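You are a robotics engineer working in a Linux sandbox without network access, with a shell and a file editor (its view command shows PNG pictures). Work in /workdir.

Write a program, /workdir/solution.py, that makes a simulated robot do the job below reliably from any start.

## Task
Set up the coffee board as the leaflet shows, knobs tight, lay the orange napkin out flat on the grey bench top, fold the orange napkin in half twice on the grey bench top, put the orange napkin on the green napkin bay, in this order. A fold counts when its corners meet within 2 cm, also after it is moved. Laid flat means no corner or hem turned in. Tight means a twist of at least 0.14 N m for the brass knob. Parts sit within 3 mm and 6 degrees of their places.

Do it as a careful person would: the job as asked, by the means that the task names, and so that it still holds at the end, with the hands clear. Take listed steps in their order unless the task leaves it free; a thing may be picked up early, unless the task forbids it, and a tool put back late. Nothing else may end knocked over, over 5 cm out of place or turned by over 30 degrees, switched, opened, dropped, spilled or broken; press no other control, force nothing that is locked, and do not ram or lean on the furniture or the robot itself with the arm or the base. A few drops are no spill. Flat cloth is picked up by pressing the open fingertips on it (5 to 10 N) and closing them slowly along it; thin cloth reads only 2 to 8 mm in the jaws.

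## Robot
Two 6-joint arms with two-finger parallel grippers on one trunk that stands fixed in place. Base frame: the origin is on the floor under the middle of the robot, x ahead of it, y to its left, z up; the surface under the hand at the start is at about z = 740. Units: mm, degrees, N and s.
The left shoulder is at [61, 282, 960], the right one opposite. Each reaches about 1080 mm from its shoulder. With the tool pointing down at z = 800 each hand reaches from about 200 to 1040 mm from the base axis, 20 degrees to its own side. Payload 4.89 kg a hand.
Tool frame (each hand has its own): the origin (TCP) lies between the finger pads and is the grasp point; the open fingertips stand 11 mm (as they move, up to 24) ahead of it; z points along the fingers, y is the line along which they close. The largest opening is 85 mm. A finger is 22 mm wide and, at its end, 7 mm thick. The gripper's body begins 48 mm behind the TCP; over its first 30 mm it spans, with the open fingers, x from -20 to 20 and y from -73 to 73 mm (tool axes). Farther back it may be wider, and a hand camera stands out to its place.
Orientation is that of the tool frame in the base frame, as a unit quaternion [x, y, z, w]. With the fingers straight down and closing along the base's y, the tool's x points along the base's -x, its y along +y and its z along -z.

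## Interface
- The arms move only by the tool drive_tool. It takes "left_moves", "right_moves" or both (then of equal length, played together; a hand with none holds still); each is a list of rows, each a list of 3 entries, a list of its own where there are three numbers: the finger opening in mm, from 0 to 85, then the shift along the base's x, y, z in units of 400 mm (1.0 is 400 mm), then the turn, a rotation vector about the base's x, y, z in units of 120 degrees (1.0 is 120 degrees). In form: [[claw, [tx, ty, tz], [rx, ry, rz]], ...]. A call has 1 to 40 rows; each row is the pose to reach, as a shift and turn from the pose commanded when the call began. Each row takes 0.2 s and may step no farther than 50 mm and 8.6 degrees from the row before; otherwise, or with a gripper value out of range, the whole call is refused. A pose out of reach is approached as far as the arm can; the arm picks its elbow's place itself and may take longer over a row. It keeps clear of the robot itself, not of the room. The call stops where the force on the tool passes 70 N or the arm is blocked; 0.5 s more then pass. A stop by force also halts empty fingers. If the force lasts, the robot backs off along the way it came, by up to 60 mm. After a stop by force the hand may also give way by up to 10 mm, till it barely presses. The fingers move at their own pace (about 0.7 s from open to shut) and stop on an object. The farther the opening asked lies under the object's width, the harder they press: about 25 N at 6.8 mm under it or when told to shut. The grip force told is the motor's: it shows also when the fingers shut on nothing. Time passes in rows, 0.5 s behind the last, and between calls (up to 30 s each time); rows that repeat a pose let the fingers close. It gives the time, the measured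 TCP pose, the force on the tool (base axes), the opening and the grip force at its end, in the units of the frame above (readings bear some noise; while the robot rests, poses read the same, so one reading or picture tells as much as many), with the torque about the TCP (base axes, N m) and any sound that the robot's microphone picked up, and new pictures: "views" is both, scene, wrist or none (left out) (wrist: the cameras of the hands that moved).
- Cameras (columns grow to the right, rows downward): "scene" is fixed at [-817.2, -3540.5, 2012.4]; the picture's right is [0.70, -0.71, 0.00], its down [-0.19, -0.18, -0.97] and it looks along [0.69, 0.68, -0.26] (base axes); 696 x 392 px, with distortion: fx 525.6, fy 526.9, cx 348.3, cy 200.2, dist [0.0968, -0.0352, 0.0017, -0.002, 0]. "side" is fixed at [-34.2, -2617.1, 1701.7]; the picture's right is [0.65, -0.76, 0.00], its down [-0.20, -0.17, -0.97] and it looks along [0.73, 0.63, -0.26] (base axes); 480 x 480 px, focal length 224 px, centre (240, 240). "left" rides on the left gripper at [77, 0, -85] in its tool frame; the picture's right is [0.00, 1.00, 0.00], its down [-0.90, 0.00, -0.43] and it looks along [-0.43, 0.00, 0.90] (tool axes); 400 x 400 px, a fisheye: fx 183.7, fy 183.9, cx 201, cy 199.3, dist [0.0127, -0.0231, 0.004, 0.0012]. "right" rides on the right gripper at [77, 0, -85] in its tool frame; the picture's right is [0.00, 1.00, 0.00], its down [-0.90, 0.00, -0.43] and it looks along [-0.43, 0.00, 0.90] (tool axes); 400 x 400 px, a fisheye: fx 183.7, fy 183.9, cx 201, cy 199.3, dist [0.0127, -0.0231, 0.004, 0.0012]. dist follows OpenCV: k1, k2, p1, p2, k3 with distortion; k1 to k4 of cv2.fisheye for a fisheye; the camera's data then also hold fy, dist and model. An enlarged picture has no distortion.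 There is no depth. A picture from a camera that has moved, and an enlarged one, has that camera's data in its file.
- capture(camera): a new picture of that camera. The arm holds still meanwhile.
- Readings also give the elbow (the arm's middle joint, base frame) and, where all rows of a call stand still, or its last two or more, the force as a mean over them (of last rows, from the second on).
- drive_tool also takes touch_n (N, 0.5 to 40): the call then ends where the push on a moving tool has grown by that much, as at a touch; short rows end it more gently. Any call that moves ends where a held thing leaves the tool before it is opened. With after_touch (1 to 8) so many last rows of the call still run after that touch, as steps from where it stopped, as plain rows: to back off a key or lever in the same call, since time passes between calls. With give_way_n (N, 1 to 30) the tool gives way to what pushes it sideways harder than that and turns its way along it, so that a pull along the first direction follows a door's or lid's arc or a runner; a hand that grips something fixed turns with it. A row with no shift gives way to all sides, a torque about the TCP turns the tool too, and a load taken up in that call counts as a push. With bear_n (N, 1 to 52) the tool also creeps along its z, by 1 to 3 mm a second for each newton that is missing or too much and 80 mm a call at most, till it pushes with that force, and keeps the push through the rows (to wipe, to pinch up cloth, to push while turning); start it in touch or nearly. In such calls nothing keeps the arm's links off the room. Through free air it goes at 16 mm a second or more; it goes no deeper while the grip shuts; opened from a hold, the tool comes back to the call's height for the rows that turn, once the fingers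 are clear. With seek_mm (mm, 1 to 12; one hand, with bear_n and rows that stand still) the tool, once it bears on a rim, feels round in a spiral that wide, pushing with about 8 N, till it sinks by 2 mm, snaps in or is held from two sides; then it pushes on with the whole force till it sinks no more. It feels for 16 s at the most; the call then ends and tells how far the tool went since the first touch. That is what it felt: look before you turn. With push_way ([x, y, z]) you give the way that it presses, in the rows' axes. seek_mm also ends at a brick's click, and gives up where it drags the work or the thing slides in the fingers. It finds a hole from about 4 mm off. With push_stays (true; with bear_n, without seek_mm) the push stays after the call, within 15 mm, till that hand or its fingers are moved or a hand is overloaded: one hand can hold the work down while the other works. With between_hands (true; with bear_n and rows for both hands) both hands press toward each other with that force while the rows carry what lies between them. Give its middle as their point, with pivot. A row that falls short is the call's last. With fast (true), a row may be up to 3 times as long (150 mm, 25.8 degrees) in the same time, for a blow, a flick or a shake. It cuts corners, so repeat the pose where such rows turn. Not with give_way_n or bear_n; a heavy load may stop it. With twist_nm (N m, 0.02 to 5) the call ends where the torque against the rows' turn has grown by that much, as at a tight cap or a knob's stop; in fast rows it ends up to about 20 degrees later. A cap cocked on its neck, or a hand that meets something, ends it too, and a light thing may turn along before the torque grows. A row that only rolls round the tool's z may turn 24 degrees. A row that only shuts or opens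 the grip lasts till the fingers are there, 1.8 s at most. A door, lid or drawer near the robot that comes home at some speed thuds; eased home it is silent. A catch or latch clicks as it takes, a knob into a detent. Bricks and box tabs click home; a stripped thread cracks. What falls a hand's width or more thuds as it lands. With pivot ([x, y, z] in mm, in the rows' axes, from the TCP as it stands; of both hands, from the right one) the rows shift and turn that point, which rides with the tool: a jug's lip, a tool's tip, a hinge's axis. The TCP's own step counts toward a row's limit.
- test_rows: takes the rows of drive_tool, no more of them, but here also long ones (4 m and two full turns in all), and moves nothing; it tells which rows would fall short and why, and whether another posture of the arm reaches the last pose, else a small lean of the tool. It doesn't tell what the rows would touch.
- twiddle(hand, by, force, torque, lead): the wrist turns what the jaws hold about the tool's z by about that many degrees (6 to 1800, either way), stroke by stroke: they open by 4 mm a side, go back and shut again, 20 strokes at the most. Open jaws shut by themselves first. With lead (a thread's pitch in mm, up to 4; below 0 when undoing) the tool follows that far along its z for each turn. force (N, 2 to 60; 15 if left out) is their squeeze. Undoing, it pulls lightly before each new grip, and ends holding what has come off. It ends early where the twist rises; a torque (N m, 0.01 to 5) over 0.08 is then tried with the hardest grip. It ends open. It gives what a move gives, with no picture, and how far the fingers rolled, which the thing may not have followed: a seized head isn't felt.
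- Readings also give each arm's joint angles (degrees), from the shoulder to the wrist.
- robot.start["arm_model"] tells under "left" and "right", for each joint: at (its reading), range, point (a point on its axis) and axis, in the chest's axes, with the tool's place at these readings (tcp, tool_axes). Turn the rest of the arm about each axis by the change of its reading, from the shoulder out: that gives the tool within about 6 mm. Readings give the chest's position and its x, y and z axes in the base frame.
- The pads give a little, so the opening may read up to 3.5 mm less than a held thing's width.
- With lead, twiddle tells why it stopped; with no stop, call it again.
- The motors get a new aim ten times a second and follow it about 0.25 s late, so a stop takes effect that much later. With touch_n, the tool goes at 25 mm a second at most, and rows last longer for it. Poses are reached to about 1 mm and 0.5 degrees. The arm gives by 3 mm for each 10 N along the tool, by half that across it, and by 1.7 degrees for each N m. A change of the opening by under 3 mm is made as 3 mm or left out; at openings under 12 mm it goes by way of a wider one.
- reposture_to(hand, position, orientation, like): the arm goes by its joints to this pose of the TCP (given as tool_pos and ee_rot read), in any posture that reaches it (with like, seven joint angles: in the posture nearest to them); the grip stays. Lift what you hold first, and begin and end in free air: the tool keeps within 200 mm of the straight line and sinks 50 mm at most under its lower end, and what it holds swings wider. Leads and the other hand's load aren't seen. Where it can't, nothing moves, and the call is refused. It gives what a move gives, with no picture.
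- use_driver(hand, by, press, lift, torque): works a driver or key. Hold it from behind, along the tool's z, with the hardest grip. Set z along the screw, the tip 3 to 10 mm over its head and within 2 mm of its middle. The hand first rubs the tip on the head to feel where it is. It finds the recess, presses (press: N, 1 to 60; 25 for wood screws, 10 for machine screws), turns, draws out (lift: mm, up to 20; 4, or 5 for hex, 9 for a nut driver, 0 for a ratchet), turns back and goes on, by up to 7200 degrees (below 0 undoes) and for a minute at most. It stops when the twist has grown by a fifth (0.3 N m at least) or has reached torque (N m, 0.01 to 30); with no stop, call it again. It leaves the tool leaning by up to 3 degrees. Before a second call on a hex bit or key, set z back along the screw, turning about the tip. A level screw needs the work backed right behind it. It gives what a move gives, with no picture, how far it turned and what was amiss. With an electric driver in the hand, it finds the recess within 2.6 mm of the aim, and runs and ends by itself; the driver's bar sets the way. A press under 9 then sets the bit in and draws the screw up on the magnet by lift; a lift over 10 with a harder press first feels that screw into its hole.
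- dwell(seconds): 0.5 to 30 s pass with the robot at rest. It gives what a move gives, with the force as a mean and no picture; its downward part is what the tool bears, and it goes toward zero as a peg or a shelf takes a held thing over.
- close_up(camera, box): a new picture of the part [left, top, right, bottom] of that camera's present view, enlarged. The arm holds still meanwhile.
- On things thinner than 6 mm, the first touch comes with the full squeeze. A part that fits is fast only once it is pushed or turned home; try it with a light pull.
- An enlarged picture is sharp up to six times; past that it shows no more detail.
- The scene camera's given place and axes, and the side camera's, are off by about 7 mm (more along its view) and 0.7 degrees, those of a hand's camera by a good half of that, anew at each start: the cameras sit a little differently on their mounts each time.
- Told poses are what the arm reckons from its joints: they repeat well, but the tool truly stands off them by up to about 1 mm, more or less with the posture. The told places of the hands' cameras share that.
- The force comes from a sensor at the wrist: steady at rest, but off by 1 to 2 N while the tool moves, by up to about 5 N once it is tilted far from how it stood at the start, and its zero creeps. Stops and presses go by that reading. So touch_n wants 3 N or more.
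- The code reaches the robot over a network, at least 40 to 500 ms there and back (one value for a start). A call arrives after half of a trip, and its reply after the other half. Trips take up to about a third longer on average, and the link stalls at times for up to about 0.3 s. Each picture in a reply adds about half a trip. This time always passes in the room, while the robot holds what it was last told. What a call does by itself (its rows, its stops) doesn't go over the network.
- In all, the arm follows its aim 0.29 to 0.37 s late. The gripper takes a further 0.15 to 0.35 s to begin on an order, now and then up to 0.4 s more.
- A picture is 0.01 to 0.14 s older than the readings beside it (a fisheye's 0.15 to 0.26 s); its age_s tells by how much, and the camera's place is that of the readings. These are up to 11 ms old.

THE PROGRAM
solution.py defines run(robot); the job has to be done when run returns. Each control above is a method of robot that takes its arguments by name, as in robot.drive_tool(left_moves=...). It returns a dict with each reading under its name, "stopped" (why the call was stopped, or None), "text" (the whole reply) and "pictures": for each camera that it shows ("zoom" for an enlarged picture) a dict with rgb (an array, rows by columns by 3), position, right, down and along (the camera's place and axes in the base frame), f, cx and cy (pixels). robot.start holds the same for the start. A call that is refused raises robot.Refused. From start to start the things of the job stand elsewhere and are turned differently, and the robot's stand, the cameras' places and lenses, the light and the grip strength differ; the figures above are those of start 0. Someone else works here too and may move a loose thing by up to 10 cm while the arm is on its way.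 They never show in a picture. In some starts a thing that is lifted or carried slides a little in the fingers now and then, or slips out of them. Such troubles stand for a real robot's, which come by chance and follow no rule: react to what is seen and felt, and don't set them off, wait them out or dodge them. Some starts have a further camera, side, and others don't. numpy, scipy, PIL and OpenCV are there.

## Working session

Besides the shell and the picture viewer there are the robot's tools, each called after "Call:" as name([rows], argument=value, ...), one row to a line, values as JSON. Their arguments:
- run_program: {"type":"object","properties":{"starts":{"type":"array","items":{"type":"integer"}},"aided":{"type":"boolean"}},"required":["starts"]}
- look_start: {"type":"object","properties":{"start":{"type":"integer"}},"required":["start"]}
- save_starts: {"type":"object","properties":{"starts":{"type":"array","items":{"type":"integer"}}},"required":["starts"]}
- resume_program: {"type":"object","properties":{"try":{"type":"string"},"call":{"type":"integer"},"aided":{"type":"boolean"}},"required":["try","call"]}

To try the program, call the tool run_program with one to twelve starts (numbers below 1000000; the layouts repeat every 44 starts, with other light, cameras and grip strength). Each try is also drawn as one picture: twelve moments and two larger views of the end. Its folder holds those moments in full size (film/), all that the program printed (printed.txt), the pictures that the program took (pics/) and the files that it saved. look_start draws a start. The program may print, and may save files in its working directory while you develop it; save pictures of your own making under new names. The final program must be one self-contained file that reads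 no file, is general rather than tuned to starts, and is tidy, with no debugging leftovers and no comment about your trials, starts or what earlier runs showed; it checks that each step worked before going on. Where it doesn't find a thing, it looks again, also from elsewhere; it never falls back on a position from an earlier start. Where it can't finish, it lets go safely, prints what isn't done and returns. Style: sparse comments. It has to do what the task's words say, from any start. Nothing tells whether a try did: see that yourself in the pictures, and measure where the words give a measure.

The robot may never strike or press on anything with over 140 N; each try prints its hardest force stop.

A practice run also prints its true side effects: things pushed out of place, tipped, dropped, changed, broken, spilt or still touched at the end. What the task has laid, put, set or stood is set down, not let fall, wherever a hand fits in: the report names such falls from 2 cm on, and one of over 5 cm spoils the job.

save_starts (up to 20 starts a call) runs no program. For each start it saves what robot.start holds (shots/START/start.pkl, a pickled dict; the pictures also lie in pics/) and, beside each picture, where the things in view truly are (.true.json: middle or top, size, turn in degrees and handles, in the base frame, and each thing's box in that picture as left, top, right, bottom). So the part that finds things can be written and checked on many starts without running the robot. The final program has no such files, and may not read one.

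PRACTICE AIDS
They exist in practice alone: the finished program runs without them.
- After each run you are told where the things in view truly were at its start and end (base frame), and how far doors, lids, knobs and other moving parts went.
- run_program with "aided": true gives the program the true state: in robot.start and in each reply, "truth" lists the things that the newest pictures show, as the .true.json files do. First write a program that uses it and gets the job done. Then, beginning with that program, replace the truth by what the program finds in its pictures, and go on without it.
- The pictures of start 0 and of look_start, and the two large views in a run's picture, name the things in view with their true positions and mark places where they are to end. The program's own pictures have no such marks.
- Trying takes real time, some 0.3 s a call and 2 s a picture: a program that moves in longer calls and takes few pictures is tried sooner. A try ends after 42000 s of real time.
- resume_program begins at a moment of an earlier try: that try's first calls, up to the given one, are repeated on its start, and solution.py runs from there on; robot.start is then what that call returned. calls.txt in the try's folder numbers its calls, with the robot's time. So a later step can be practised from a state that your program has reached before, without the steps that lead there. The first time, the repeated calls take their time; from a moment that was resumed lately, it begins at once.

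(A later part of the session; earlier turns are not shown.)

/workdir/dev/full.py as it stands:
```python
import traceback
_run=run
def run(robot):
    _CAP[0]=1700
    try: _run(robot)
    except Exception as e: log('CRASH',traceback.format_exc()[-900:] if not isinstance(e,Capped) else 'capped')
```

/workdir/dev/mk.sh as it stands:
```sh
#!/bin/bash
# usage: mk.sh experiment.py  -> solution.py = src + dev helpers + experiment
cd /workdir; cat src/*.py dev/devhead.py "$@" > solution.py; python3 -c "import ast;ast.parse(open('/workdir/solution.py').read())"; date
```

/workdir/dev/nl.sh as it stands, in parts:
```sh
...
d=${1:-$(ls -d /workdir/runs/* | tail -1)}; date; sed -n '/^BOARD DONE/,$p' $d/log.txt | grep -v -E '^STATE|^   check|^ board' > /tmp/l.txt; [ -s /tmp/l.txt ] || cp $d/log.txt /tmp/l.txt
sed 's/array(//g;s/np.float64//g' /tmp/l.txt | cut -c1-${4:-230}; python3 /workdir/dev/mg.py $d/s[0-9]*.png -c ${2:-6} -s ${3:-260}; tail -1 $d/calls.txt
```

Call:
run_program(starts=[1,2,3,7,8,9,10,12,14,15,19,21], aided=true)

```text
start 1: the program ran to its end; ended at 2034 s after 791 calls; force stops 0; side effects: cof napkin is still touched; picture: runs/055_start1/film.png
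truly, at the start (base frame, mm): coffee board middle [694.0, 332.0, 753.0], turned -86.0 degrees; stand bridge middle [686.0, -286.0, 745.0], turned 19.0 degrees; coffee dripper middle [508.0, 247.0, 771.0], turned -100.0 degrees; stand post middle [770.0, -87.0, 811.0], turned -104.0 degrees; stand post middle [757.0, -141.0, 811.0], turned -104.0 degrees; mesh filter middle [500.0, 352.0, 762.0], turned -102.0 degrees; enamel mug middle [515.0, 486.0, 770.0], turned -109.0 degrees; sugar pot middle [495.0, 624.0, 760.0], turned 174.0 degrees; milk pot middle [525.0, 135.0, 767.0], turned 3.0 degrees; small water glass middle [756.0, 55.0, 771.0], turned 32.0 degrees; sugar pot lid middle [685.0, 621.0, 752.0], turned 83.0 degrees; brass knob middle [822.0, -199.0, 748.0], turned 177.0 degrees; brass knob middle [948.0, 24.0, 748.0], turned -148.0 degrees; orange napkin middle [600.0, -52.0, 753.0], its own corners [[681.0, 57.0, 741.0], [687.0, -26.0, 741.0], [493.0, -102.0, 761.0], [592.0, -58.0, 750.0]], 31% lying open; grey bench top top [780.0, 150.0, 740.0], turned -90.0 degrees; green napkin bay top [687.0, 430.0, 748.0], turned -86.0 degrees
truly, at the end (base frame, mm): coffee board middle [693.0, 333.0, 753.0], turned -86.0 degrees; stand bridge middle [747.0, 244.0, 863.0], turned -86.0 degrees; coffee dripper middle [748.0, 243.0, 887.0], turned -37.0 degrees; stand post middle [743.0, 301.0, 813.0], turned -178.0 degrees; stand post middle [751.0, 186.0, 813.0], turned -88.0 degrees; mesh filter middle [748.0, 243.0, 898.0], turned 172.0 degrees; enamel mug middle [737.0, 243.0, 778.0], turned -86.0 degrees; sugar pot middle [637.0, 297.0, 768.0], turned 133.0 degrees; milk pot middle [641.0, 233.0, 775.0], turned 52.0 degrees; small water glass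 middle [646.0, 171.0, 779.0], turned 95.0 degrees; sugar pot lid middle [637.0, 297.0, 793.0], turned 12.0 degrees; brass knob middle [743.0, 301.0, 876.0], turned -111.0 degrees; brass knob middle [751.0, 186.0, 876.0], turned 140.0 degrees; orange napkin middle [604.0, -197.0, 742.0], its own corners [[742.0, -131.0, 741.0], [470.0, -131.0, 741.0], [468.0, -133.0, 741.0], [739.0, -130.0, 741.0]], 49% lying open; grey bench top top [780.0, 150.0, 740.0], turned -90.0 degrees; green napkin bay top [686.0, 430.0, 748.0], turned -86.0 degrees

start 2: the program ran to its end; ended at 380 s after 199 calls; force stops 0; side effects: none; picture: runs/055_start2/film.png
truly, at the start (base frame, mm): coffee board middle [751.0, 244.0, 753.0], turned -91.0 degrees; stand bridge middle [781.0, -54.0, 745.0], turned -85.0 degrees; coffee dripper middle [538.0, 166.0, 771.0], turned -2.0 degrees; stand post middle [896.0, -115.0, 811.0], turned -72.0 degrees; stand post middle [913.0, -168.0, 811.0], turned -72.0 degrees; mesh filter middle [556.0, 301.0, 762.0], turned -71.0 degrees; enamel mug middle [505.0, 440.0, 770.0], turned -179.0 degrees; sugar pot middle [627.0, 604.0, 760.0], turned -12.0 degrees; milk pot middle [550.0, 41.0, 767.0], turned -128.0 degrees; small water glass middle [682.0, 2.0, 771.0], turned -163.0 degrees; sugar pot lid middle [684.0, 507.0, 752.0], turned -91.0 degrees; brass knob middle [770.0, -278.0, 748.0], turned 0.0 degrees; brass knob middle [903.0, -239.0, 748.0], turned 147.0 degrees; orange napkin middle [630.0, -192.0, 752.0], its own corners [[714.0, -84.0, 741.0], [718.0, -156.0, 741.0], [535.0, -264.0, 741.0], [540.0, -187.0, 777.0]], 35% lying open; grey bench top top [830.0, 50.0, 740.0], turned -90.0 degrees; green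 napkin bay top [752.0, 342.0, 748.0], turned -91.0 degrees
truly, at the end (base frame, mm): coffee board middle [750.0, 244.0, 753.0], turned -91.0 degrees; stand bridge middle [781.0, -54.0, 745.0], turned -85.0 degrees; coffee dripper middle [538.0, 166.0, 771.0], turned -2.0 degrees; stand post middle [797.0, 209.0, 813.0], turned -2.0 degrees; stand post middle [851.0, 93.0, 783.0], turned -90.0 degrees; mesh filter middle [556.0, 301.0, 762.0], turned -71.0 degrees; enamel mug middle [505.0, 440.0, 770.0], turned -179.0 degrees; sugar pot middle [627.0, 604.0, 760.0], turned -12.0 degrees; milk pot middle [550.0, 41.0, 767.0], turned -128.0 degrees; small water glass middle [682.0, 2.0, 771.0], turned -163.0 degrees; sugar pot lid middle [684.0, 507.0, 752.0], turned -91.0 degrees; brass knob middle [770.0, -278.0, 748.0], turned 0.0 degrees; brass knob middle [903.0, -239.0, 748.0], turned 147.0 degrees; orange napkin middle [630.0, -192.0, 752.0], its own corners [[714.0, -84.0, 741.0], [718.0, -156.0, 741.0], [535.0, -264.0, 741.0], [540.0, -187.0, 777.0]], 35% lying open; grey bench top top [830.0, 50.0, 740.0], turned -90.0 degrees; green napkin bay top [751.0, 342.0, 748.0], turned -91.0 degrees
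Not done: setting up the coffee board; laying the napkin flat, folding it and putting it on its bay (the post is not to be found upright on the bench).

start 3: the program ran to its end; ended at 1324 s after 569 calls; force stops 0; side effects: none; picture: runs/055_start3/film.png
truly, at the start (base frame, mm): coffee board middle [706.0, 348.0, 753.0], turned -92.0 degrees; stand bridge middle [756.0, 41.0, 745.0], turned -104.0 degrees; coffee dripper middle [520.0, 282.0, 771.0], turned 93.0 degrees; stand post middle [680.0, -117.0, 811.0], turned -75.0 degrees; stand post middle [694.0, -171.0, 811.0], turned -75.0 degrees; mesh filter middle [508.0, 379.0, 762.0], turned -94.0 degrees; enamel mug middle [493.0, 477.0, 770.0], turned -103.0 degrees; sugar pot middle [660.0, 608.0, 760.0], turned -85.0 degrees; milk pot middle [517.0, 180.0, 767.0], turned -136.0 degrees; small water glass middle [473.0, -4.0, 771.0], turned -165.0 degrees; sugar pot lid middle [559.0, 703.0, 752.0], turned -52.0 degrees; brass knob middle [771.0, -146.0, 748.0], turned -51.0 degrees; brass knob middle [866.0, -326.0, 748.0], turned 168.0 degrees; orange napkin middle [613.0, -6.0, 757.0], its own corners [[687.0, 113.0, 742.0], [696.0, 36.0, 741.0], [516.0, -89.0, 741.0], [591.0, 20.0, 774.0]], 30% lying open; grey bench top top [780.0, 150.0, 740.0], turned -90.0 degrees; green napkin bay top [709.0, 446.0, 748.0], turned -92.0 degrees
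truly, at the end (base frame, mm): coffee board middle [705.0, 349.0, 753.0], turned -92.0 degrees; stand bridge middle [750.0, 254.0, 863.0], turned -92.0 degrees; coffee dripper middle [750.0, 254.0, 887.0], turned 151.0 degrees; stand post middle [751.0, 312.0, 813.0], turned -4.0 degrees; stand post middle [747.0, 197.0, 813.0], turned -95.0 degrees; mesh filter middle [750.0, 254.0, 898.0], turned -112.0 degrees; enamel mug middle [739.0, 256.0, 778.0], turned -92.0 degrees; sugar pot middle [646.0, 320.0, 768.0], turned 153.0 degrees; milk pot middle [643.0, 255.0, 775.0], turned -92.0 degrees; small water glass middle [641.0, 192.0, 779.0], turned -92.0 degrees; sugar pot lid middle [646.0, 320.0, 793.0], turned -126.0 degrees; brass knob middle [751.0, 312.0, 876.0], turned -138.0 degrees; brass knob middle [747.0, 197.0, 876.0], turned 126.0 degrees; orange napkin middle [544.0, -55.0, 746.0], its own corners [[425.0, -45.0, 741.0], [643.0, 66.0, 742.0], [671.0, -163.0, 741.0], [444.0, -177.0, 741.0]], 67% lying open; grey bench top top [780.0, 150.0, 740.0], turned -90.0 degrees; green napkin bay top [709.0, 447.0, 748.0], turned -92.0 degrees
Not done: laying the napkin flat, folding it and putting it on its bay (the left hand did not get to its place).
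Not done: tidying up (the post holder could not be moved).

start 7: the program ran to its end; ended at 258 s after 173 calls; force stops 0; side effects: none; picture: runs/055_start7/film.png
truly, at the start (base frame, mm): coffee board middle [715.0, 449.0, 753.0], turned -91.0 degrees; stand bridge middle [758.0, 123.0, 745.0], turned 104.0 degrees; coffee dripper middle [477.0, 368.0, 771.0], turned 162.0 degrees; stand post middle [814.0, -12.0, 811.0], turned -88.0 degrees; stand post middle [816.0, -68.0, 811.0], turned -88.0 degrees; mesh filter middle [525.0, 484.0, 762.0], turned -9.0 degrees; enamel mug middle [529.0, 600.0, 770.0], turned -117.0 degrees; sugar pot middle [650.0, 734.0, 760.0], turned -152.0 degrees; milk pot middle [561.0, 196.0, 767.0], turned 151.0 degrees; small water glass middle [551.0, 269.0, 771.0], turned 158.0 degrees; sugar pot lid middle [500.0, 731.0, 752.0], turned 154.0 degrees; brass knob middle [820.0, -279.0, 748.0], turned -71.0 degrees; brass knob middle [757.0, -44.0, 748.0], turned -76.0 degrees; orange napkin middle [590.0, 62.0, 754.0], its own corners [[681.0, 166.0, 743.0], [679.0, 96.0, 741.0], [477.0, 5.0, 750.0], [578.0, 81.0, 783.0]], 31% lying open; grey bench top top [780.0, 250.0, 740.0], turned -90.0 degrees; green napkin bay top [717.0, 547.0, 748.0], turned -91.0 degrees
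truly, at the end (base frame, mm): coffee board middle [715.0, 449.0, 753.0], turned -91.0 degrees; stand bridge middle [758.0, 123.0, 745.0], turned 104.0 degrees; coffee dripper middle [477.0, 368.0, 771.0], turned 162.0 degrees; stand post middle [694.0, 412.0, 767.0], turned 179.0 degrees; stand post middle [816.0, -67.0, 811.0], turned -88.0 degrees; mesh filter middle [525.0, 484.0, 762.0], turned -9.0 degrees; enamel mug middle [529.0, 600.0, 770.0], turned -117.0 degrees; sugar pot middle [650.0, 734.0, 760.0], turned -152.0 degrees; milk pot middle [561.0, 196.0, 767.0], turned 151.0 degrees; small water glass middle [551.0, 269.0, 771.0], turned 158.0 degrees; sugar pot lid middle [500.0, 731.0, 752.0], turned 154.0 degrees; brass knob middle [820.0, -279.0, 748.0], turned -71.0 degrees; brass knob middle [757.0, -44.0, 748.0], turned -76.0 degrees; orange napkin middle [590.0, 62.0, 754.0], its own corners [[681.0, 166.0, 743.0], [679.0, 96.0, 741.0], [477.0, 5.0, 750.0], [578.0, 81.0, 783.0]], 31% lying open; grey bench top top [780.0, 250.0, 740.0], turned -90.0 degrees; green napkin bay top [717.0, 547.0, 748.0], turned -91.0 degrees
Not done: setting up the coffee board; laying the napkin flat, folding it and putting it on its bay (the post is not to be found upright on the bench).

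start 8: the program ran to its end; ended at 2067 s after 713 calls; force stops 0; side effects: none; picture: runs/055_start8/film.png
truly, at the start (base frame, mm): coffee board middle [703.0, 230.0, 753.0], turned -87.0 degrees; stand bridge middle [756.0, -122.0, 745.0], turned -94.0 degrees; coffee dripper middle [538.0, 151.0, 771.0], turned -180.0 degrees; stand post middle [890.0, -180.0, 811.0], turned -63.0 degrees; stand post middle [915.0, -230.0, 811.0], turned -63.0 degrees; mesh filter middle [454.0, 305.0, 762.0], turned 121.0 degrees; enamel mug middle [508.0, 436.0, 770.0], turned -13.0 degrees; sugar pot middle [491.0, 536.0, 760.0], turned -105.0 degrees; milk pot middle [552.0, 292.0, 767.0], turned 85.0 degrees; small water glass middle [536.0, -12.0, 771.0], turned 103.0 degrees; sugar pot lid middle [617.0, 488.0, 752.0], turned -82.0 degrees; brass knob middle [670.0, -219.0, 748.0], turned 24.0 degrees; brass knob middle [824.0, -288.0, 748.0], turned 6.0 degrees; orange napkin middle [580.0, -154.0, 756.0], its own corners [[656.0, -38.0, 742.0], [657.0, -133.0, 741.0], [478.0, -232.0, 759.0], [560.0, -151.0, 758.0]], 29% lying open; grey bench top top [780.0, 50.0, 740.0], turned -90.0 degrees; green napkin bay top [699.0, 328.0, 748.0], turned -87.0 degrees
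truly, at the end (base frame, mm): coffee board middle [702.0, 230.0, 753.0], turned -87.0 degrees; stand bridge middle [755.0, 141.0, 863.0], turned 93.0 degrees; coffee dripper middle [755.0, 141.0, 887.0], turned -176.0 degrees; stand post middle [752.0, 198.0, 813.0], turned 2.0 degrees; stand post middle [757.0, 83.0, 813.0], turned -89.0 degrees; mesh filter middle [755.0, 140.0, 898.0], turned 139.0 degrees; enamel mug middle [762.0, 149.0, 778.0], turned 139.0 degrees; sugar pot middle [645.0, 196.0, 768.0], turned -147.0 degrees; milk pot middle [649.0, 131.0, 775.0], turned 132.0 degrees; small water glass middle [652.0, 69.0, 779.0], turned -90.0 degrees; sugar pot lid middle [645.0, 196.0, 793.0], turned -154.0 degrees; brass knob middle [752.0, 198.0, 876.0], turned -3.0 degrees; brass knob middle [757.0, 83.0, 876.0], turned -32.0 degrees; orange napkin middle [540.0, -282.0, 741.0], its own corners [[672.0, -150.0, 742.0], [673.0, -411.0, 741.0], [406.0, -416.0, 736.0], [398.0, -146.0, 737.0]], 95% lying open; grey bench top top [780.0, 50.0, 740.0], turned -90.0 degrees; green napkin bay top [697.0, 328.0, 748.0], turned -87.0 degrees

start 9: the program ran to its end; ended at 1739 s after 704 calls; force stops 0; side effects: none; picture: runs/055_start9/film.png
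truly, at the start (base frame, mm): coffee board middle [761.0, 381.0, 753.0], turned -93.0 degrees; stand bridge middle [817.0, 42.0, 745.0], turned -50.0 degrees; coffee dripper middle [569.0, 243.0, 771.0], turned -86.0 degrees; stand post middle [793.0, -101.0, 811.0], turned -99.0 degrees; stand post middle [785.0, -156.0, 811.0], turned -99.0 degrees; mesh filter middle [561.0, 399.0, 762.0], turned 110.0 degrees; enamel mug middle [649.0, 650.0, 770.0], turned -83.0 degrees; sugar pot middle [523.0, 502.0, 760.0], turned 10.0 degrees; milk pot middle [583.0, 87.0, 767.0], turned -117.0 degrees; small water glass middle [699.0, 121.0, 771.0], turned 93.0 degrees; sugar pot lid middle [602.0, 528.0, 752.0], turned 165.0 degrees; brass knob middle [950.0, -21.0, 748.0], turned -76.0 degrees; brass knob middle [878.0, -173.0, 748.0], turned 176.0 degrees; orange napkin middle [600.0, -72.0, 756.0], its own corners [[712.0, 2.0, 748.0], [683.0, -68.0, 741.0], [486.0, -125.0, 741.0], [489.0, -23.0, 742.0]], 31% lying open; grey bench top top [830.0, 150.0, 740.0], turned -90.0 degrees; green napkin bay top [766.0, 479.0, 748.0], turned -93.0 degrees
truly, at the end (base frame, mm): coffee board middle [761.0, 381.0, 753.0], turned -93.0 degrees; stand bridge middle [805.0, 286.0, 863.0], turned 87.0 degrees; coffee dripper middle [804.0, 285.0, 887.0], turned -88.0 degrees; stand post middle [807.0, 344.0, 813.0], turned 175.0 degrees; stand post middle [802.0, 229.0, 813.0], turned -95.0 degrees; mesh filter middle [804.0, 286.0, 898.0], turned -133.0 degrees; enamel mug middle [794.0, 287.0, 778.0], turned -94.0 degrees; sugar pot middle [701.0, 352.0, 768.0], turned -53.0 degrees; milk pot middle [697.0, 288.0, 775.0], turned -74.0 degrees; small water glass middle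 [695.0, 226.0, 779.0], turned 151.0 degrees; sugar pot lid middle [701.0, 352.0, 793.0], turned 88.0 degrees; brass knob middle [807.0, 344.0, 876.0], turned 124.0 degrees; brass knob middle [802.0, 229.0, 876.0], turned -118.0 degrees; orange napkin middle [675.0, 49.0, 742.0], its own corners [[564.0, 116.0, 744.0], [800.0, 146.0, 741.0], [778.0, -88.0, 740.0], [518.0, -59.0, 747.0]], 79% lying open; grey bench top top [830.0, 150.0, 740.0], turned -90.0 degrees; green napkin bay top [766.0, 479.0, 748.0], turned -93.0 degrees
Not done: laying the napkin flat, folding it and putting it on its bay (the napkin would not lie flat).

start 10: the program ran to its end; ended at 1355 s after 544 calls; force stops 0; side effects: none; picture: runs/055_start10/film.png
truly, at the start (base frame, mm): coffee board middle [754.0, 394.0, 753.0], turned -92.0 degrees; stand bridge middle [782.0, 101.0, 745.0], turned -86.0 degrees; coffee dripper middle [586.0, 330.0, 771.0], turned -5.0 degrees; stand post middle [926.0, -51.0, 811.0], turned -63.0 degrees; stand post middle [951.0, -101.0, 811.0], turned -63.0 degrees; mesh filter middle [535.0, 428.0, 762.0], turned -7.0 degrees; enamel mug middle [574.0, 525.0, 770.0], turned -90.0 degrees; sugar pot middle [613.0, 639.0, 760.0], turned -99.0 degrees; milk pot middle [625.0, 136.0, 767.0], turned 81.0 degrees; small water glass middle [597.0, 238.0, 771.0], turned -3.0 degrees; sugar pot lid middle [509.0, 624.0, 752.0], turned -162.0 degrees; brass knob middle [727.0, -193.0, 748.0], turned 119.0 degrees; brass knob middle [729.0, -290.0, 748.0], turned -62.0 degrees; orange napkin middle [602.0, -31.0, 753.0], its own corners [[674.0, 78.0, 741.0], [687.0, 9.0, 741.0], [512.0, -97.0, 741.0], [474.0, -17.0, 741.0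]], 37% lying open; grey bench top top [830.0, 200.0, 740.0], turned -90.0 degrees; green napkin bay top [757.0, 492.0, 748.0], turned -92.0 degrees
truly, at the end (base frame, mm): coffee board middle [755.0, 394.0, 753.0], turned -92.0 degrees; stand bridge middle [800.0, 300.0, 863.0], turned 88.0 degrees; coffee dripper middle [800.0, 300.0, 887.0], turned 41.0 degrees; stand post middle [801.0, 358.0, 813.0], turned -4.0 degrees; stand post middle [798.0, 243.0, 813.0], turned -94.0 degrees; mesh filter middle [800.0, 300.0, 898.0], turned -24.0 degrees; enamel mug middle [790.0, 300.0, 778.0], turned -91.0 degrees; sugar pot middle [695.0, 364.0, 768.0], turned -130.0 degrees; milk pot middle [694.0, 299.0, 775.0], turned -176.0 degrees; small water glass middle [692.0, 237.0, 779.0], turned 55.0 degrees; sugar pot lid middle [695.0, 365.0, 793.0], turned 122.0 degrees; brass knob middle [798.0, 243.0, 876.0], turned 132.0 degrees; brass knob middle [801.0, 358.0, 876.0], turned -95.0 degrees; orange napkin middle [754.0, 490.0, 753.0], its own corners [[698.0, 553.0, 756.0], [698.0, 549.0, 761.0], [688.0, 556.0, 749.0], [710.0, 556.0, 758.0]], 26% lying open; grey bench top top [830.0, 200.0, 740.0], turned -90.0 degrees; green napkin bay top [757.0, 492.0, 748.0], turned -92.0 degrees

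start 12: the program ran to its end; ended at 2121 s after 735 calls; force stops 0; side effects: none; picture: runs/055_start12/film.png
truly, at the start (base frame, mm): coffee board middle [772.0, 204.0, 753.0], turned -91.0 degrees; stand bridge middle [820.0, -140.0, 745.0], turned -94.0 degrees; coffee dripper middle [534.0, 46.0, 771.0], turned -97.0 degrees; stand post middle [756.0, -257.0, 811.0], turned -94.0 degrees; stand post middle [752.0, -313.0, 811.0], turned -94.0 degrees; mesh filter middle [584.0, 253.0, 762.0], turned 43.0 degrees; enamel mug middle [665.0, 514.0, 770.0], turned -66.0 degrees; sugar pot middle [593.0, 391.0, 760.0], turned 53.0 degrees; milk pot middle [622.0, 27.0, 767.0], turned -154.0 degrees; small water glass middle [556.0, -110.0, 771.0], turned -96.0 degrees; sugar pot lid middle [523.0, 486.0, 752.0], turned 157.0 degrees; brass knob middle [863.0, -424.0, 748.0], turned -99.0 degrees; brass knob middle [712.0, -396.0, 748.0], turned 100.0 degrees; orange napkin middle [657.0, -128.0, 756.0], its own corners [[752.0, -43.0, 741.0], [737.0, -99.0, 740.0], [572.0, -187.0, 741.0], [577.0, -107.0, 773.0]], 30% lying open; grey bench top top [830.0, 0.0, 740.0], turned -90.0 degrees; green napkin bay top [774.0, 302.0, 748.0], turned -91.0 degrees
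truly, at the end (base frame, mm): coffee board middle [772.0, 205.0, 753.0], turned -91.0 degrees; stand bridge middle [819.0, 111.0, 863.0], turned -91.0 degrees; coffee dripper middle [818.0, 111.0, 887.0], turned -98.0 degrees; stand post middle [820.0, 169.0, 813.0], turned -4.0 degrees; stand post middle [817.0, 54.0, 813.0], turned -93.0 degrees; mesh filter middle [818.0, 112.0, 898.0], turned 119.0 degrees; enamel mug middle [808.0, 111.0, 778.0], turned -92.0 degrees; sugar pot middle [714.0, 174.0, 768.0], turned 7.0 degrees; milk pot middle [712.0, 110.0, 775.0], turned -96.0 degrees; small water glass middle [711.0, 48.0, 779.0], turned -7.0 degrees; sugar pot lid middle [714.0, 174.0, 793.0], turned 82.0 degrees; brass knob middle [817.0, 54.0, 876.0], turned 48.0 degrees; orange napkin middle [607.0, -290.0, 742.0], its own corners [[476.0, -155.0, 744.0], [469.0, -423.0, 740.0], [739.0, -427.0, 743.0], [747.0, -157.0, 741.0]], 96% lying open; grey bench top top [830.0, 0.0, 740.0], turned -90.0 degrees; green napkin bay top [774.0, 303.0, 748.0], turned -91.0 degrees; post holder middle [861.0, -485.0, 752.0], turned -94.0 degrees

start 14: the program ran to its end; ended at 2030 s after 673 calls; force stops 0; side effects: cof napkin is still touched; picture: runs/055_start14/film.png
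truly, at the start (base frame, mm): coffee board middle [711.0, 326.0, 753.0], turned -88.0 degrees; stand bridge middle [773.0, -14.0, 745.0], turned -78.0 degrees; coffee dripper middle [510.0, 279.0, 771.0], turned -92.0 degrees; stand post middle [871.0, -95.0, 811.0], turned -71.0 degrees; stand post middle [890.0, -148.0, 811.0], turned -71.0 degrees; mesh filter middle [525.0, 381.0, 762.0], turned -90.0 degrees; enamel mug middle [459.0, 515.0, 770.0], turned -49.0 degrees; sugar pot middle [548.0, 466.0, 760.0], turned -83.0 degrees; milk pot middle [464.0, 108.0, 767.0], turned -75.0 degrees; small water glass middle [535.0, 92.0, 771.0], turned -33.0 degrees; sugar pot lid middle [694.0, 578.0, 752.0], turned -44.0 degrees; brass knob middle [732.0, -182.0, 748.0], turned -176.0 degrees; brass knob middle [918.0, -213.0, 748.0], turned -46.0 degrees; orange napkin middle [599.0, -18.0, 761.0], its own corners [[682.0, 62.0, 747.0], [681.0, 25.0, 741.0], [481.0, -59.0, 744.0], [604.0, -19.0, 785.0]], 25% lying open; grey bench top top [780.0, 150.0, 740.0], turned -90.0 degrees; green napkin bay top [708.0, 424.0, 748.0], turned -88.0 degrees
truly, at the end (base frame, mm): coffee board middle [711.0, 326.0, 753.0], turned -88.0 degrees; stand bridge middle [762.0, 235.0, 863.0], turned -88.0 degrees; coffee dripper middle [762.0, 235.0, 887.0], turned -150.0 degrees; stand post middle [760.0, 293.0, 813.0], turned 0.0 degrees; stand post middle [764.0, 178.0, 813.0], turned -90.0 degrees; mesh filter middle [762.0, 236.0, 898.0], turned -178.0 degrees; enamel mug middle [751.0, 235.0, 778.0], turned -89.0 degrees; sugar pot middle [653.0, 293.0, 768.0], turned -120.0 degrees; milk pot middle [655.0, 228.0, 775.0], turned -13.0 degrees; small water glass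 middle [658.0, 166.0, 779.0], turned 75.0 degrees; sugar pot lid middle [653.0, 293.0, 793.0], turned -39.0 degrees; brass knob middle [764.0, 178.0, 876.0], turned 171.0 degrees; brass knob middle [760.0, 293.0, 876.0], turned -141.0 degrees; orange napkin middle [541.0, -184.0, 742.0], its own corners [[405.0, -115.0, 737.0], [676.0, -118.0, 741.0], [681.0, -121.0, 744.0], [405.0, -118.0, 740.0]], 51% lying open; grey bench top top [780.0, 150.0, 740.0], turned -90.0 degrees; green napkin bay top [708.0, 424.0, 748.0], turned -88.0 degrees

start 15: the program ran to its end; ended at 1195 s after 469 calls; force stops 0; side effects: none; picture: runs/055_start15/film.png
truly, at the start (base frame, mm): coffee board middle [766.0, 414.0, 753.0], turned -90.0 degrees; stand bridge middle [789.0, 120.0, 745.0], turned -77.0 degrees; coffee dripper middle [567.0, 402.0, 771.0], turned -37.0 degrees; stand post middle [869.0, -22.0, 811.0], turned -101.0 degrees; stand post middle [858.0, -77.0, 811.0], turned -101.0 degrees; mesh filter middle [704.0, 812.0, 762.0], turned -7.0 degrees; enamel mug middle [554.0, 517.0, 770.0], turned 115.0 degrees; sugar pot middle [595.0, 643.0, 760.0], turned -115.0 degrees; milk pot middle [563.0, 210.0, 767.0], turned -90.0 degrees; small water glass middle [528.0, 145.0, 771.0], turned 153.0 degrees; sugar pot lid middle [610.0, 806.0, 752.0], turned -33.0 degrees; brass knob middle [791.0, -84.0, 748.0], turned -161.0 degrees; brass knob middle [969.0, -79.0, 748.0], turned 8.0 degrees; orange napkin middle [617.0, 22.0, 755.0], its own corners [[697.0, 132.0, 741.0], [711.0, 57.0, 745.0], [524.0, -33.0, 741.0], [579.0, 49.0, 766.0]], 28% lying open; grey bench top top [830.0, 250.0, 740.0], turned -90.0 degrees; green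 napkin bay top [765.0, 512.0, 748.0], turned -90.0 degrees
truly, at the end (base frame, mm): coffee board middle [766.0, 414.0, 753.0], turned -90.0 degrees; stand bridge middle [815.0, 322.0, 863.0], turned -89.0 degrees; coffee dripper middle [815.0, 322.0, 887.0], turned -37.0 degrees; stand post middle [814.0, 379.0, 813.0], turned 178.0 degrees; stand post middle [815.0, 265.0, 813.0], turned -89.0 degrees; mesh filter middle [815.0, 321.0, 898.0], turned 23.0 degrees; enamel mug middle [803.0, 322.0, 778.0], turned -90.0 degrees; sugar pot middle [709.0, 383.0, 768.0], turned -152.0 degrees; milk pot middle [709.0, 318.0, 775.0], turned -104.0 degrees; small water glass middle [709.0, 255.0, 779.0], turned -117.0 degrees; sugar pot lid middle [710.0, 382.0, 796.0], turned -100.0 degrees; brass knob middle [814.0, 379.0, 876.0], turned -122.0 degrees; brass knob middle [815.0, 265.0, 876.0], turned -14.0 degrees; orange napkin middle [758.0, 514.0, 751.0], its own corners [[703.0, 583.0, 750.0], [701.0, 578.0, 754.0], [691.0, 578.0, 749.0], [692.0, 579.0, 749.0]], 27% lying open; grey bench top top [830.0, 250.0, 740.0], turned -90.0 degrees; green napkin bay top [765.0, 512.0, 748.0], turned -90.0 degrees

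start 19: the program ran to its end; ended at 309 s after 183 calls; force stops 0; side effects: none; picture: runs/055_start19/film.png
truly, at the start (base frame, mm): coffee board middle [693.0, 238.0, 753.0], turned -89.0 degrees; stand bridge middle [783.0, -131.0, 745.0], turned -90.0 degrees; coffee dripper middle [512.0, 146.0, 771.0], turned -13.0 degrees; stand post middle [900.0, -172.0, 811.0], turned -79.0 degrees; stand post middle [910.0, -227.0, 811.0], turned -79.0 degrees; mesh filter middle [518.0, 275.0, 762.0], turned -69.0 degrees; enamel mug middle [618.0, 486.0, 770.0], turned -93.0 degrees; sugar pot middle [484.0, 596.0, 760.0], turned -166.0 degrees; milk pot middle [577.0, -10.0, 767.0], turned -172.0 degrees; small water glass middle [482.0, -81.0, 771.0], turned 4.0 degrees; sugar pot lid middle [492.0, 377.0, 752.0], turned -64.0 degrees; brass knob middle [790.0, -396.0, 748.0], turned 159.0 degrees; brass knob middle [737.0, -352.0, 748.0], turned 141.0 degrees; orange napkin middle [607.0, -170.0, 755.0], its own corners [[696.0, -72.0, 743.0], [691.0, -127.0, 741.0], [513.0, -254.0, 741.0], [579.0, -130.0, 766.0]], 27% lying open; grey bench top top [780.0, 50.0, 740.0], turned -90.0 degrees; green napkin bay top [690.0, 336.0, 748.0], turned -89.0 degrees
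truly, at the end (base frame, mm): coffee board middle [693.0, 238.0, 753.0], turned -89.0 degrees; stand bridge middle [783.0, -131.0, 745.0], turned -90.0 degrees; coffee dripper middle [512.0, 146.0, 771.0], turned -13.0 degrees; stand post middle [741.0, 204.0, 813.0], turned 2.0 degrees; stand post middle [680.0, 87.0, 767.0], turned -88.0 degrees; mesh filter middle [518.0, 275.0, 762.0], turned -69.0 degrees; enamel mug middle [618.0, 486.0, 770.0], turned -93.0 degrees; sugar pot middle [484.0, 596.0, 760.0], turned -166.0 degrees; milk pot middle [577.0, -10.0, 767.0], turned -172.0 degrees; small water glass middle [482.0, -81.0, 771.0], turned 4.0 degrees; sugar pot lid middle [492.0, 377.0, 752.0], turned -64.0 degrees; brass knob middle [790.0, -396.0, 748.0], turned 159.0 degrees; brass knob middle [737.0, -352.0, 748.0], turned 141.0 degrees; orange napkin middle [607.0, -170.0, 755.0], its own corners [[696.0, -72.0, 743.0], [691.0, -127.0, 741.0], [513.0, -254.0, 741.0], [579.0, -130.0, 766.0]], 27% lying open; grey bench top top [780.0, 50.0, 740.0], turned -90.0 degrees; green napkin bay top [691.0, 336.0, 748.0], turned -89.0 degrees
Not done: setting up the coffee board; laying the napkin flat, folding it and putting it on its bay (the post is not to be found upright on the bench).

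start 21: the program ran to its end; ended at 1621 s after 671 calls; force stops 0; side effects: none; picture: runs/055_start21/film.png
truly, at the start (base frame, mm): coffee board middle [696.0, 433.0, 753.0], turned -95.0 degrees; stand bridge middle [760.0, 121.0, 745.0], turned -80.0 degrees; coffee dripper middle [522.0, 335.0, 771.0], turned -90.0 degrees; stand post middle [857.0, -15.0, 811.0], turned -94.0 degrees; stand post middle [854.0, -71.0, 811.0], turned -94.0 degrees; mesh filter middle [520.0, 425.0, 762.0], turned -90.0 degrees; enamel mug middle [521.0, 520.0, 770.0], turned -87.0 degrees; sugar pot middle [606.0, 718.0, 760.0], turned -10.0 degrees; milk pot middle [452.0, 173.0, 767.0], turned -97.0 degrees; small water glass middle [633.0, 154.0, 771.0], turned 49.0 degrees; sugar pot lid middle [506.0, 620.0, 752.0], turned 19.0 degrees; brass knob middle [783.0, -235.0, 748.0], turned -157.0 degrees; brass knob middle [650.0, -146.0, 748.0], turned -46.0 degrees; orange napkin middle [613.0, -10.0, 757.0], its own corners [[696.0, 83.0, 743.0], [698.0, 35.0, 741.0], [524.0, -41.0, 741.0], [591.0, -25.0, 745.0]], 26% lying open; grey bench top top [780.0, 200.0, 740.0], turned -90.0 degrees; green napkin bay top [704.0, 530.0, 748.0], turned -95.0 degrees
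truly, at the end (base frame, mm): coffee board middle [695.0, 434.0, 753.0], turned -95.0 degrees; stand bridge middle [735.0, 337.0, 863.0], turned 85.0 degrees; coffee dripper middle [735.0, 338.0, 887.0], turned -20.0 degrees; stand post middle [740.0, 395.0, 813.0], turned 173.0 degrees; stand post middle [730.0, 280.0, 813.0], turned -97.0 degrees; mesh filter middle [735.0, 337.0, 898.0], turned -140.0 degrees; enamel mug middle [724.0, 338.0, 778.0], turned -95.0 degrees; sugar pot middle [635.0, 407.0, 768.0], turned -8.0 degrees; milk pot middle [629.0, 343.0, 775.0], turned -58.0 degrees; small water glass middle [623.0, 281.0, 779.0], turned 44.0 degrees; sugar pot lid middle [635.0, 407.0, 793.0], turned -61.0 degrees; brass knob middle [740.0, 395.0, 876.0], turned 150.0 degrees; brass knob middle [730.0, 280.0, 876.0], turned -20.0 degrees; orange napkin middle [703.0, 528.0, 753.0], its own corners [[654.0, 599.0, 754.0], [654.0, 593.0, 760.0], [634.0, 595.0, 749.0], [653.0, 602.0, 754.0]], 28% lying open; grey bench top top [780.0, 200.0, 740.0], turned -90.0 degrees; green napkin bay top [704.0, 531.0, 748.0], turned -95.0 degrees
```

```bash
cd /workdir; for s in 2 7 19; do echo "== $s"; sed -n '/^route post/,$p' runs/055_start$s/log.txt | grep -v '^   check' | sed 's/array(//g;s/np.float64//g' | cut -c1-200 | awk '/^refind/{print; exit} {print}' | tail -22; done
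```

```text
== 2
route post left [-71.67  30.  ] [-0.96 30.  ]  [797.79 208.07 748.  ]
 seen post [ 895.53 -115.69  746.  ] moved [ 0.82 -0.18  0.  ] [err [-0.5, -0.7, 0.0] yaw 0.2 truetilt 0]
 gripped post 14.0 [ 0.36 -0.07  0.41] [ 0.6  0.2 -0.3] 14.8
 held post 14.0 change [ 0.76 -0.79 -0.31] [-0.16 -0.26 -0.09] 0.89 [err [1.2, -0.4, -0.4] yaw -0.2 truetilt 0]
 board [-0.11 -0.13 -0.17] 0.09 0.14 0.91
 held post 14.0 change [-0.76 -0.39 -0.53] [0.04 0.57 0.02] 0.85 [err [-0.6, -0.6, -0.7] yaw 0.5 truetilt 1]
 down post [-1.33  0.36 16.27] [-1.2 -0.7  2.1] False
 held post 14.0 change [-0.34 -0.42 -0.4 ] [0.15 0.35 0.08] 0.66 [err [1.3, -1.4, -5.1] yaw -0.1 truetilt 1]
 seek -5.14 None [-1.9  0.8  9.7]
 board [-1.3   0.38 -0.19] 0.12 0.14 0.91
 after post [ 0.38 -0.43  0.  ] -0.25 [err [-0.4, -0.5, 0.0] yaw 1.2 truetilt 0]
route post right [18.32 15.  ] [-0.96 15.  ]  [795.86  93.08 748.  ]
 seen post [ 912.93 -168.88  746.  ] moved [ 0.47 -0.62  0.  ] [err [-0.1, -0.9, 0.0] yaw 0.4 truetilt 0]
 gripped post 14.0 [0.11 0.36 0.62] [-0.4  0.   0.5] 14.2
 held post 14.0 change [ 2.16 -0.43 -8.34] [ 0.02 -0.95  0.  ] 0.89 [err [1.6, 0.3, -9.0] yaw 0.1 truetilt 0]
 board [-0.97  0.13  0.32] -0.01 0.09 0.92
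 held post 14.0 change [ 3.26 -0.45 -7.31] [-0.04 -1.65 -0.  ] 0.85 [err [1.2, -0.5, -7.5] yaw -0.4 truetilt 1]
 down post [ 0.29  0.33 11.46] [0.8 0.4 0.7] False
 board [-1.14  0.39  0.4 ] -0.01 0.07 0.92
route post left [-0.97  0.  ] [-0.96  0.  ]  [795.86  93.08 748.  ]
refind post
== 7
route post left [-87.94   0.  ] [-1.41  0.  ]  [762.38 413.83 748.  ]
 seen post [813.38 -10.33 746.  ] moved [-0.95  0.45  0.  ] [err [-0.6, 1.7, 0.0] yaw -2.2 truetilt 0]
 gripped post 14.1 [-0.3  -0.14  0.39] [-0.1  0.4  0.8] 24.6
 held post 14.1 change [-1.96 -0.28 -0.04] [-0.03  1.42  0.  ] 0.76 [err [-3.6, 0.3, -0.3] yaw 0.4 truetilt 0]
 board [-0.01 -0.21 -0.19] -0.0 0.07 0.95
 held post 14.1 change [-3.38 -0.16 -0.3 ] [-0.03  2.35  0.  ] 0.7 [err [-3.5, -0.8, -0.7] yaw 0.6 truetilt 2]
 down post [-0.82  0.61 18.32] [0.  0.2 1.1] False
 held post 14.1 change [ 1.55  0.5  -9.63] [ 0.51 -0.87  0.02] 0.75 [err [2.7, 1.3, -12.5] yaw -0.2 truetilt 2]
 seek 6.51 None [0.6 1.9 7. ]
 board [-0.11 -0.23 -0.06] 0.0 0.07 0.92
route post left [-1.41  0.  ] [-1.41  0.  ]  [762.38 413.83 748.  ]
refind post
== 19
route post right [-79.17  15.  ] [ 1.27 15.  ]  [741.27 204.26 748.  ]
 seen post [ 899.96 -171.42  746.  ] moved [0.75 0.85 0.  ] [err [-0.0, 0.6, 0.0] yaw -0.3 truetilt 0]
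 gripped post 14.0 [0.24 0.49 0.33] [ 1.5 -0.7  0. ] 21.5
 held post 14.0 change [ 0.9  -0.23 -2.82] [-0.26 -0.2  -0.07] 0.84 [err [0.4, 0.5, -2.4] yaw -0.6 truetilt 0]
 board [0.04 0.44 0.32] 0.01 0.08 0.95
 down post [-0.15 -0.39 -3.03] [ 0.2 -0.8  1.9] False
 board [0.16 0.41 0.44] 0.02 0.04 0.95
 after post [-0.3  -0.13  0.  ] 0.39 [err [0.4, 0.7, 0.0] yaw -0.7 truetilt 0]
route post right [10.6  0. ] [1.27 0.  ]  [743.83  89.29 748.  ]
 seen post [ 909.63 -227.07  746.  ] moved [-0.16  0.19  0.  ] [err [-0.4, -0.1, 0.0] yaw 1.2 truetilt 0]
 gripped post 14.0 [ 0.11  0.08 -0.01] [0.3 0.2 0. ] 20.1
 held post 14.0 change [-0.83 -0.74 -0.57] [-0.27  0.72  0.  ] 0.82 [err [-1.5, 0.1, -0.2] yaw -0.5 truetilt 0]
 board [ 0.14  0.01 -0.04] 0.0 0.03 0.9
 held post 14.0 change [-2.4  -0.05 -0.48] [0.27 1.64 0.01] 0.68 [err [-2.0, 0.4, -0.7] yaw -0.5 truetilt 2]
 down post [-0.93  0.14 18.33] [0.5 0.1 0. ] False
 held post 14.0 change [-0.65 -0.45 -3.19] [-0.13  0.54 -0.  ] 0.77 [err [-0.3, 0.5, -7.1] yaw 0.1 truetilt 1]
 seek 11.91 None [-2.   0.7  7.6]
 board [ 0.08  0.18 -0.11] 0.02 0.06 0.86
route post left [1.29 0.  ] [1.27 0.  ]  [743.83  89.29 748.  ]
refind post
```

```bash
cd /workdir && for d in runs/055_start*; do echo "== $d"; awk '/^route post/{f=1} /^route mug/{f=0} f' $d/log.txt | grep -E '^route|^ seen|^ held|^ down|^ seek' | sed -E 's/ moved .*\[err/ err/; s/seen post \[[^]]*\]/seen/; s/held post 14.[0-9] change/h/; s/ +/ /g; s/\[ /[/g; s/truetilt/tt/; s/route post//; s/ down post/ DOWN/; s/\] \[[^]]*\] False/]/; s/, / /g' | cut -c1-100 | grep -v seen; done | head -150
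```

```text
== runs/055_start1
 left [75.91 0. ] [3.98 0. ] [743.62 300.68 748. ]
 held post 13.9 change [-1.57 -0.64 -0.34] [-0.07 0.93 0. ] 0.65 [err [-2.2 -0.8 -0.7] yaw 0.6 tt 0]
 held post 13.9 change [-1.02 0.19 0.09] [0.36 0.7 0.01] 0.62 [err [-0.6 0.6 0.2] yaw 0.0 tt 1]
 DOWN [-0.28 0.54 17.2 ]
 held post 13.9 change [-0.3 -0.7 0.86] [-0.16 0.37 -0. ] 0.49 [err [1.8 -0.4 -3.0] yaw -0.2 tt 0]
 seek -3.02 None [0.3 -0.3 8.5]
 left [-14.12 0. ] [3.98 0. ] [751.59 185.95 748. ]
 held post 13.9 change [-1.92 -0.29 -0.19] [-0. 1.29 0. ] 0.74 [err [-2.4 -0.5 -0.5] yaw 0.1 tt 1]
 held post 13.9 change [-1.97 -0.7 -0.31] [-0.32 1.4 -0.01] 0.77 [err [-1.0 -0.8 0.0] yaw 0.6 tt 1]
 DOWN [-0.2 -1.22 17.01]
 held post 13.9 change [-3.02 -1.12 0.42] [-0.65 1.54 -0.02] 0.52 [err [-0.6 -1.5 -0.2] yaw -0.4 tt 
 seek -0.23 stopped in row 2 (left hand): it sank and bears again or is held from two sides; the com
== runs/055_start10
 left [-63.23 30. ] [-1.96 30. ] [801.77 357.54 748. ]
 h [1.19 0.09 0.03] [0.03 -0.57 0.03] 0.96 [err [0.4 0.3 0.7] yaw 0.3 tt 0]
 DOWN [0.46 -0.22 0.29] [0.5 -0.5 1.2] True
 right [26.7 15. ] [-1.96 15. ] relay [782. -100. 740.]
 h [0.75 0.4 0.35] [0.1 -0.45 0.03] 0.78 [err [1.6 0.1 0.8] yaw 0.3 tt 1]
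 DOWN [0.36 0.01 0.54] [0. -0.8 0.2] True
 left [-2.12 0. ] [-1.96 0. ] [797.83 242.61 748. ]
 h [-1.71 0.05 -1.67] [-0.2 1.32 -0. ] 0.84 [err [-1.5 -0.6 -1.9] yaw -0.3 tt 0]
 DOWN [0.01 -0.41 -1.49] [-0.2 0.3 0.2] True
== runs/055_start12
 left [-94.38 30. ] [-1.12 30. ] [819.1 169.6 748. ]
 h [0.99 0.19 0.15] [0.13 -0.49 0.08] 0.94 [err [0.8 0.1 0.1] yaw 0.1 tt 0]
 DOWN [0.41 -0.18 0.32] [1.6 -1.2 1.7] True
 right [-4.24 15. ] [-1.12 15. ] [816.86 54.62 748. ]
 h [0.99 0.24 -3.04] [-0.08 -0.31 -0.02] 0.83 [err [0.5 1.1 -3.5] yaw 0.6 tt 0]
 DOWN [0.45 0.12 -3.46]
== runs/055_start14
 left [-70.47 30. ] [1.97 30. ] [759.9 293.19 748. ]
 h [-0.08 -0.08 -0.21] [-0.13 0.07 -0.08] 0.99 [err [0.2 0.0 1.1] yaw -0.2 tt 0]
 DOWN [0.38 -0.06 0.99] [-2.2 -1. 0.7] True
 right [19.43 15. ] [1.97 15. ] [763.86 178.26 748. ]
 h [-0.61 0.65 -5.97] [0.17 0.54 0.06] 0.88 [err [-0.8 0.8 -5.4] yaw 0.2 tt 1]
 DOWN [-0.33 -0.24 -5.24]
== runs/055_start15
 left [79.34 -15. ] [0.59 -15. ] [812.78 379.97 748. ]
 h [-1.46 0.09 0.09] [-0.45 0.58 0.12] 0.74 [err [-0.7 -0.1 0.2] yaw -0.1 tt 1]
 DOWN [-0.4 -0.22 0.37] [0.5 0. 1.6] True
 left [-10.95 15. ] [0.31 15. ] [814.82 264.05 748. ]
 h [-0.04 -0.67 -0.52] [0. 0.11 0. ] 0.78 [err [-0.0 -0.4 -0.3] yaw 0.3 tt 0]
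 DOWN [-0.02 0.27 -0.29] [-0.4 0. 0.9] True
== runs/055_start19
 right [-79.17 15. ] [1.27 15. ] [741.27 204.26 748. ]
 h [0.9 -0.23 -2.82] [-0.26 -0.2 -0.07] 0.84 [err [0.4 0.5 -2.4] yaw -0.6 tt 0]
 DOWN [-0.15 -0.39 -3.03]
 right [10.6 0. ] [1.27 0. ] [743.83 89.29 748. ]
 h [-0.83 -0.74 -0.57] [-0.27 0.72 0. ] 0.82 [err [-1.5 0.1 -0.2] yaw -0.5 tt 0]
 h [-2.4 -0.05 -0.48] [0.27 1.64 0.01] 0.68 [err [-2.0 0.4 -0.7] yaw -0.5 tt 2]
 DOWN [-0.93 0.14 18.33]
 h [-0.65 -0.45 -3.19] [-0.13 0.54 -0. ] 0.77 [err [-0.3 0.5 -7.1] yaw 0.1 tt 1]
 seek 11.91 None [-2. 0.7 7.6]
 left [1.29 0. ] [1.27 0. ] [743.83 89.29 748. ]
== runs/055_start2
 left [-71.67 30. ] [-0.96 30. ] [797.79 208.07 748. ]
 h [0.76 -0.79 -0.31] [-0.16 -0.26 -0.09] 0.89 [err [1.2 -0.4 -0.4] yaw -0.2 tt 0]
 h [-0.76 -0.39 -0.53] [0.04 0.57 0.02] 0.85 [err [-0.6 -0.6 -0.7] yaw 0.5 tt 1]
 DOWN [-1.33 0.36 16.27]
 h [-0.34 -0.42 -0.4 ] [0.15 0.35 0.08] 0.66 [err [1.3 -1.4 -5.1] yaw -0.1 tt 1]
 seek -5.14 None [-1.9 0.8 9.7]
 right [18.32 15. ] [-0.96 15. ] [795.86 93.08 748. ]
 h [2.16 -0.43 -8.34] [0.02 -0.95 0. ] 0.89 [err [1.6 0.3 -9.0] yaw 0.1 tt 0]
 h [3.26 -0.45 -7.31] [-0.04 -1.65 -0. ] 0.85 [err [1.2 -0.5 -7.5] yaw -0.4 tt 1]
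 DOWN [0.29 0.33 11.46]
 left [-0.97 0. ] [-0.96 0. ] [795.86 93.08 748. ]
== runs/055_start21
 left [86.3 -15. ] [-4.92 -15. ] [739.66 393.44 748. ]
 held post 13.9 change [-2.66 -0.72 -0.84] [-0.37 0.68 0.12] 0.8 [err [-1.5 -0.8 0.9] yaw 0.2 tt 1]
 DOWN [-0.22 -0.28 0.95] [0.2 0.1 1.2] True
 left [-3.21 15. ] [-4.92 15. ] [729.79 278.86 748. ]
 held post 13.9 change [1.85 -0.16 -2.83] [0.17 -0.8 0.07] 0.82 [err [1.2 -1.2 -2.6] yaw 0.2 tt 0]
 held post 13.9 change [1.95 -0.77 -2.61] [-0.09 -0.93 -0. ] 0.7 [err [-0.1 -1.0 -2.7] yaw 0.2 tt 1]
 DOWN [0.65 -0.35 14.28]
 held post 13.9 change [-0.08 -1.24 -2.97] [-0.46 0.12 -0.13] 0.6 [err [-0.2 -1.1 -3.0] yaw -0.5 tt 
 seek -3.05 None [2.4 -1. 6.8]
== runs/055_start3
 left [-74.67 0. ] [-2.11 0. ] [752.32 310.96 748. ]
 left [-79.24 0. ] [-2.11 0. ] [752.32 310.96 748. ]
 h [-1.15 -0.32 -0.56] [-0.11 0.75 0. ] 0.8 [err [-0.7 0.2 -0.8] yaw -0.4 tt 0]
 h [-1.8 -0.54 -0.52] [-0.15 1.16 0. ] 0.66 [err [-0.5 0.4 0.0] yaw -0.3 tt 1]
 DOWN [0.07 0.26 17. ]
 h [-1.08 -0.64 0.32] [-0.42 0.43 -0.01] 0.62 [err [0.7 0.2 -3.5] yaw 0.0 tt 0]
 seek -3.45 None [0.5 1.3 7.4]
 left [15.02 0. ] [-2.11 0. ] [748.08 196.03 748. ]
 h [-1.4 0.39 -9.05] [0.22 0.84 -0. ] 0.86 [err [-0.3 0.5 7.0] yaw -0.2 tt 1]
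 h [0.18 -0.87 -5.54] [-0.47 -0.47 -0.01] 0.79 [err [3.3 -1.1 10.4] yaw -0.2 tt 1]
 DOWN [1.89 -1.17 10.38]
== runs/055_start7
 left [-87.94 0. ] [-1.41 0. ] [762.38 413.83 748. ]
 h [-1.96 -0.28 -0.04] [-0.03 1.42 0. ] 0.76 [err [-3.6 0.3 -0.3] yaw 0.4 tt 0]
 h [-3.38 -0.16 -0.3 ] [-0.03 2.35 0. ] 0.7 [err [-3.5 -0.8 -0.7] yaw 0.6 tt 2]
 DOWN [-0.82 0.61 18.32]
 h [1.55 0.5 -9.63] [0.51 -0.87 0.02] 0.75 [err [2.7 1.3 -12.5] yaw -0.2 tt 2]
 seek 6.51 None [0.6 1.9 7. ]
 left [-1.41 0. ] [-1.41 0. ] [762.38 413.83 748. ]
== runs/055_start8
 right [-62.87 15. ] [2.62 15. ] [752.98 197.66 748. ]
 h [-0.08 0.08 -4.8 ] [0.03 -0.04 0.01] 0.93 [err [-0.2 -0.3 0.5] yaw -0.6 tt 1]
 h [-1.55 0.04 -5.42] [-0.19 0.87 -0.04] 0.82 [err [-1.3 0.0 -0.2] yaw -0.0 tt 1]
 DOWN [-2.31 -0.65 16.78]
 h [0.01 0.54 -2.82] [0.26 0.06 0.08] 0.65 [err [1.2 1.4 0.8] yaw -0.1 tt 1]
 seek 0.82 None [1.2 3.7 6.6]
 right [27.08 0. ] [2.71 0. ] [756.91 83.66 748. ]
 h [-0.83 0.5 -0.23] [0.22 0.56 -0. ] 0.81 [err [-0.3 0.6 0.1] yaw -0.1 tt 0]
 DOWN [0.22 -0.17 -0.42] [-0.4 0.6 0.9] True
== runs/055_start9
 left [81.17 0. ] [-2.68 0. ] [806.89 344.11 748. ]
 h [0.21 -0.04 0.08] [0.03 -0.18 -0. ] 0.81 [err [-0.2 -1.0 -0.0] yaw 0.3 tt 1]
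 h [0.63 -1.3 -1.25] [-0.75 0.12 0. ] 0.82 [err [0.2 -1.2 -1.5] yaw -0.0 tt 0]
 DOWN [0.19 -1.15 15.55]
 h [2.5 -0.23 -5.57] [0.09 -1.34 0. ] 0.68 [err [3.2 -1.2 -10.3] yaw -0.1 tt 0]
 seek -10.27 None [0.1 0.6 7.5]
 left [-8.74 15. ] [-2.68 15. ] [801.5 229.23 748. ]
 h [2.19 0.08 -9.1 ] [0.21 -0.96 0.07] 0.89 [err [0.9 -0.9 -8.9] yaw 0.4 tt 0]
 DOWN [0.04 0.05 -5.32]
```

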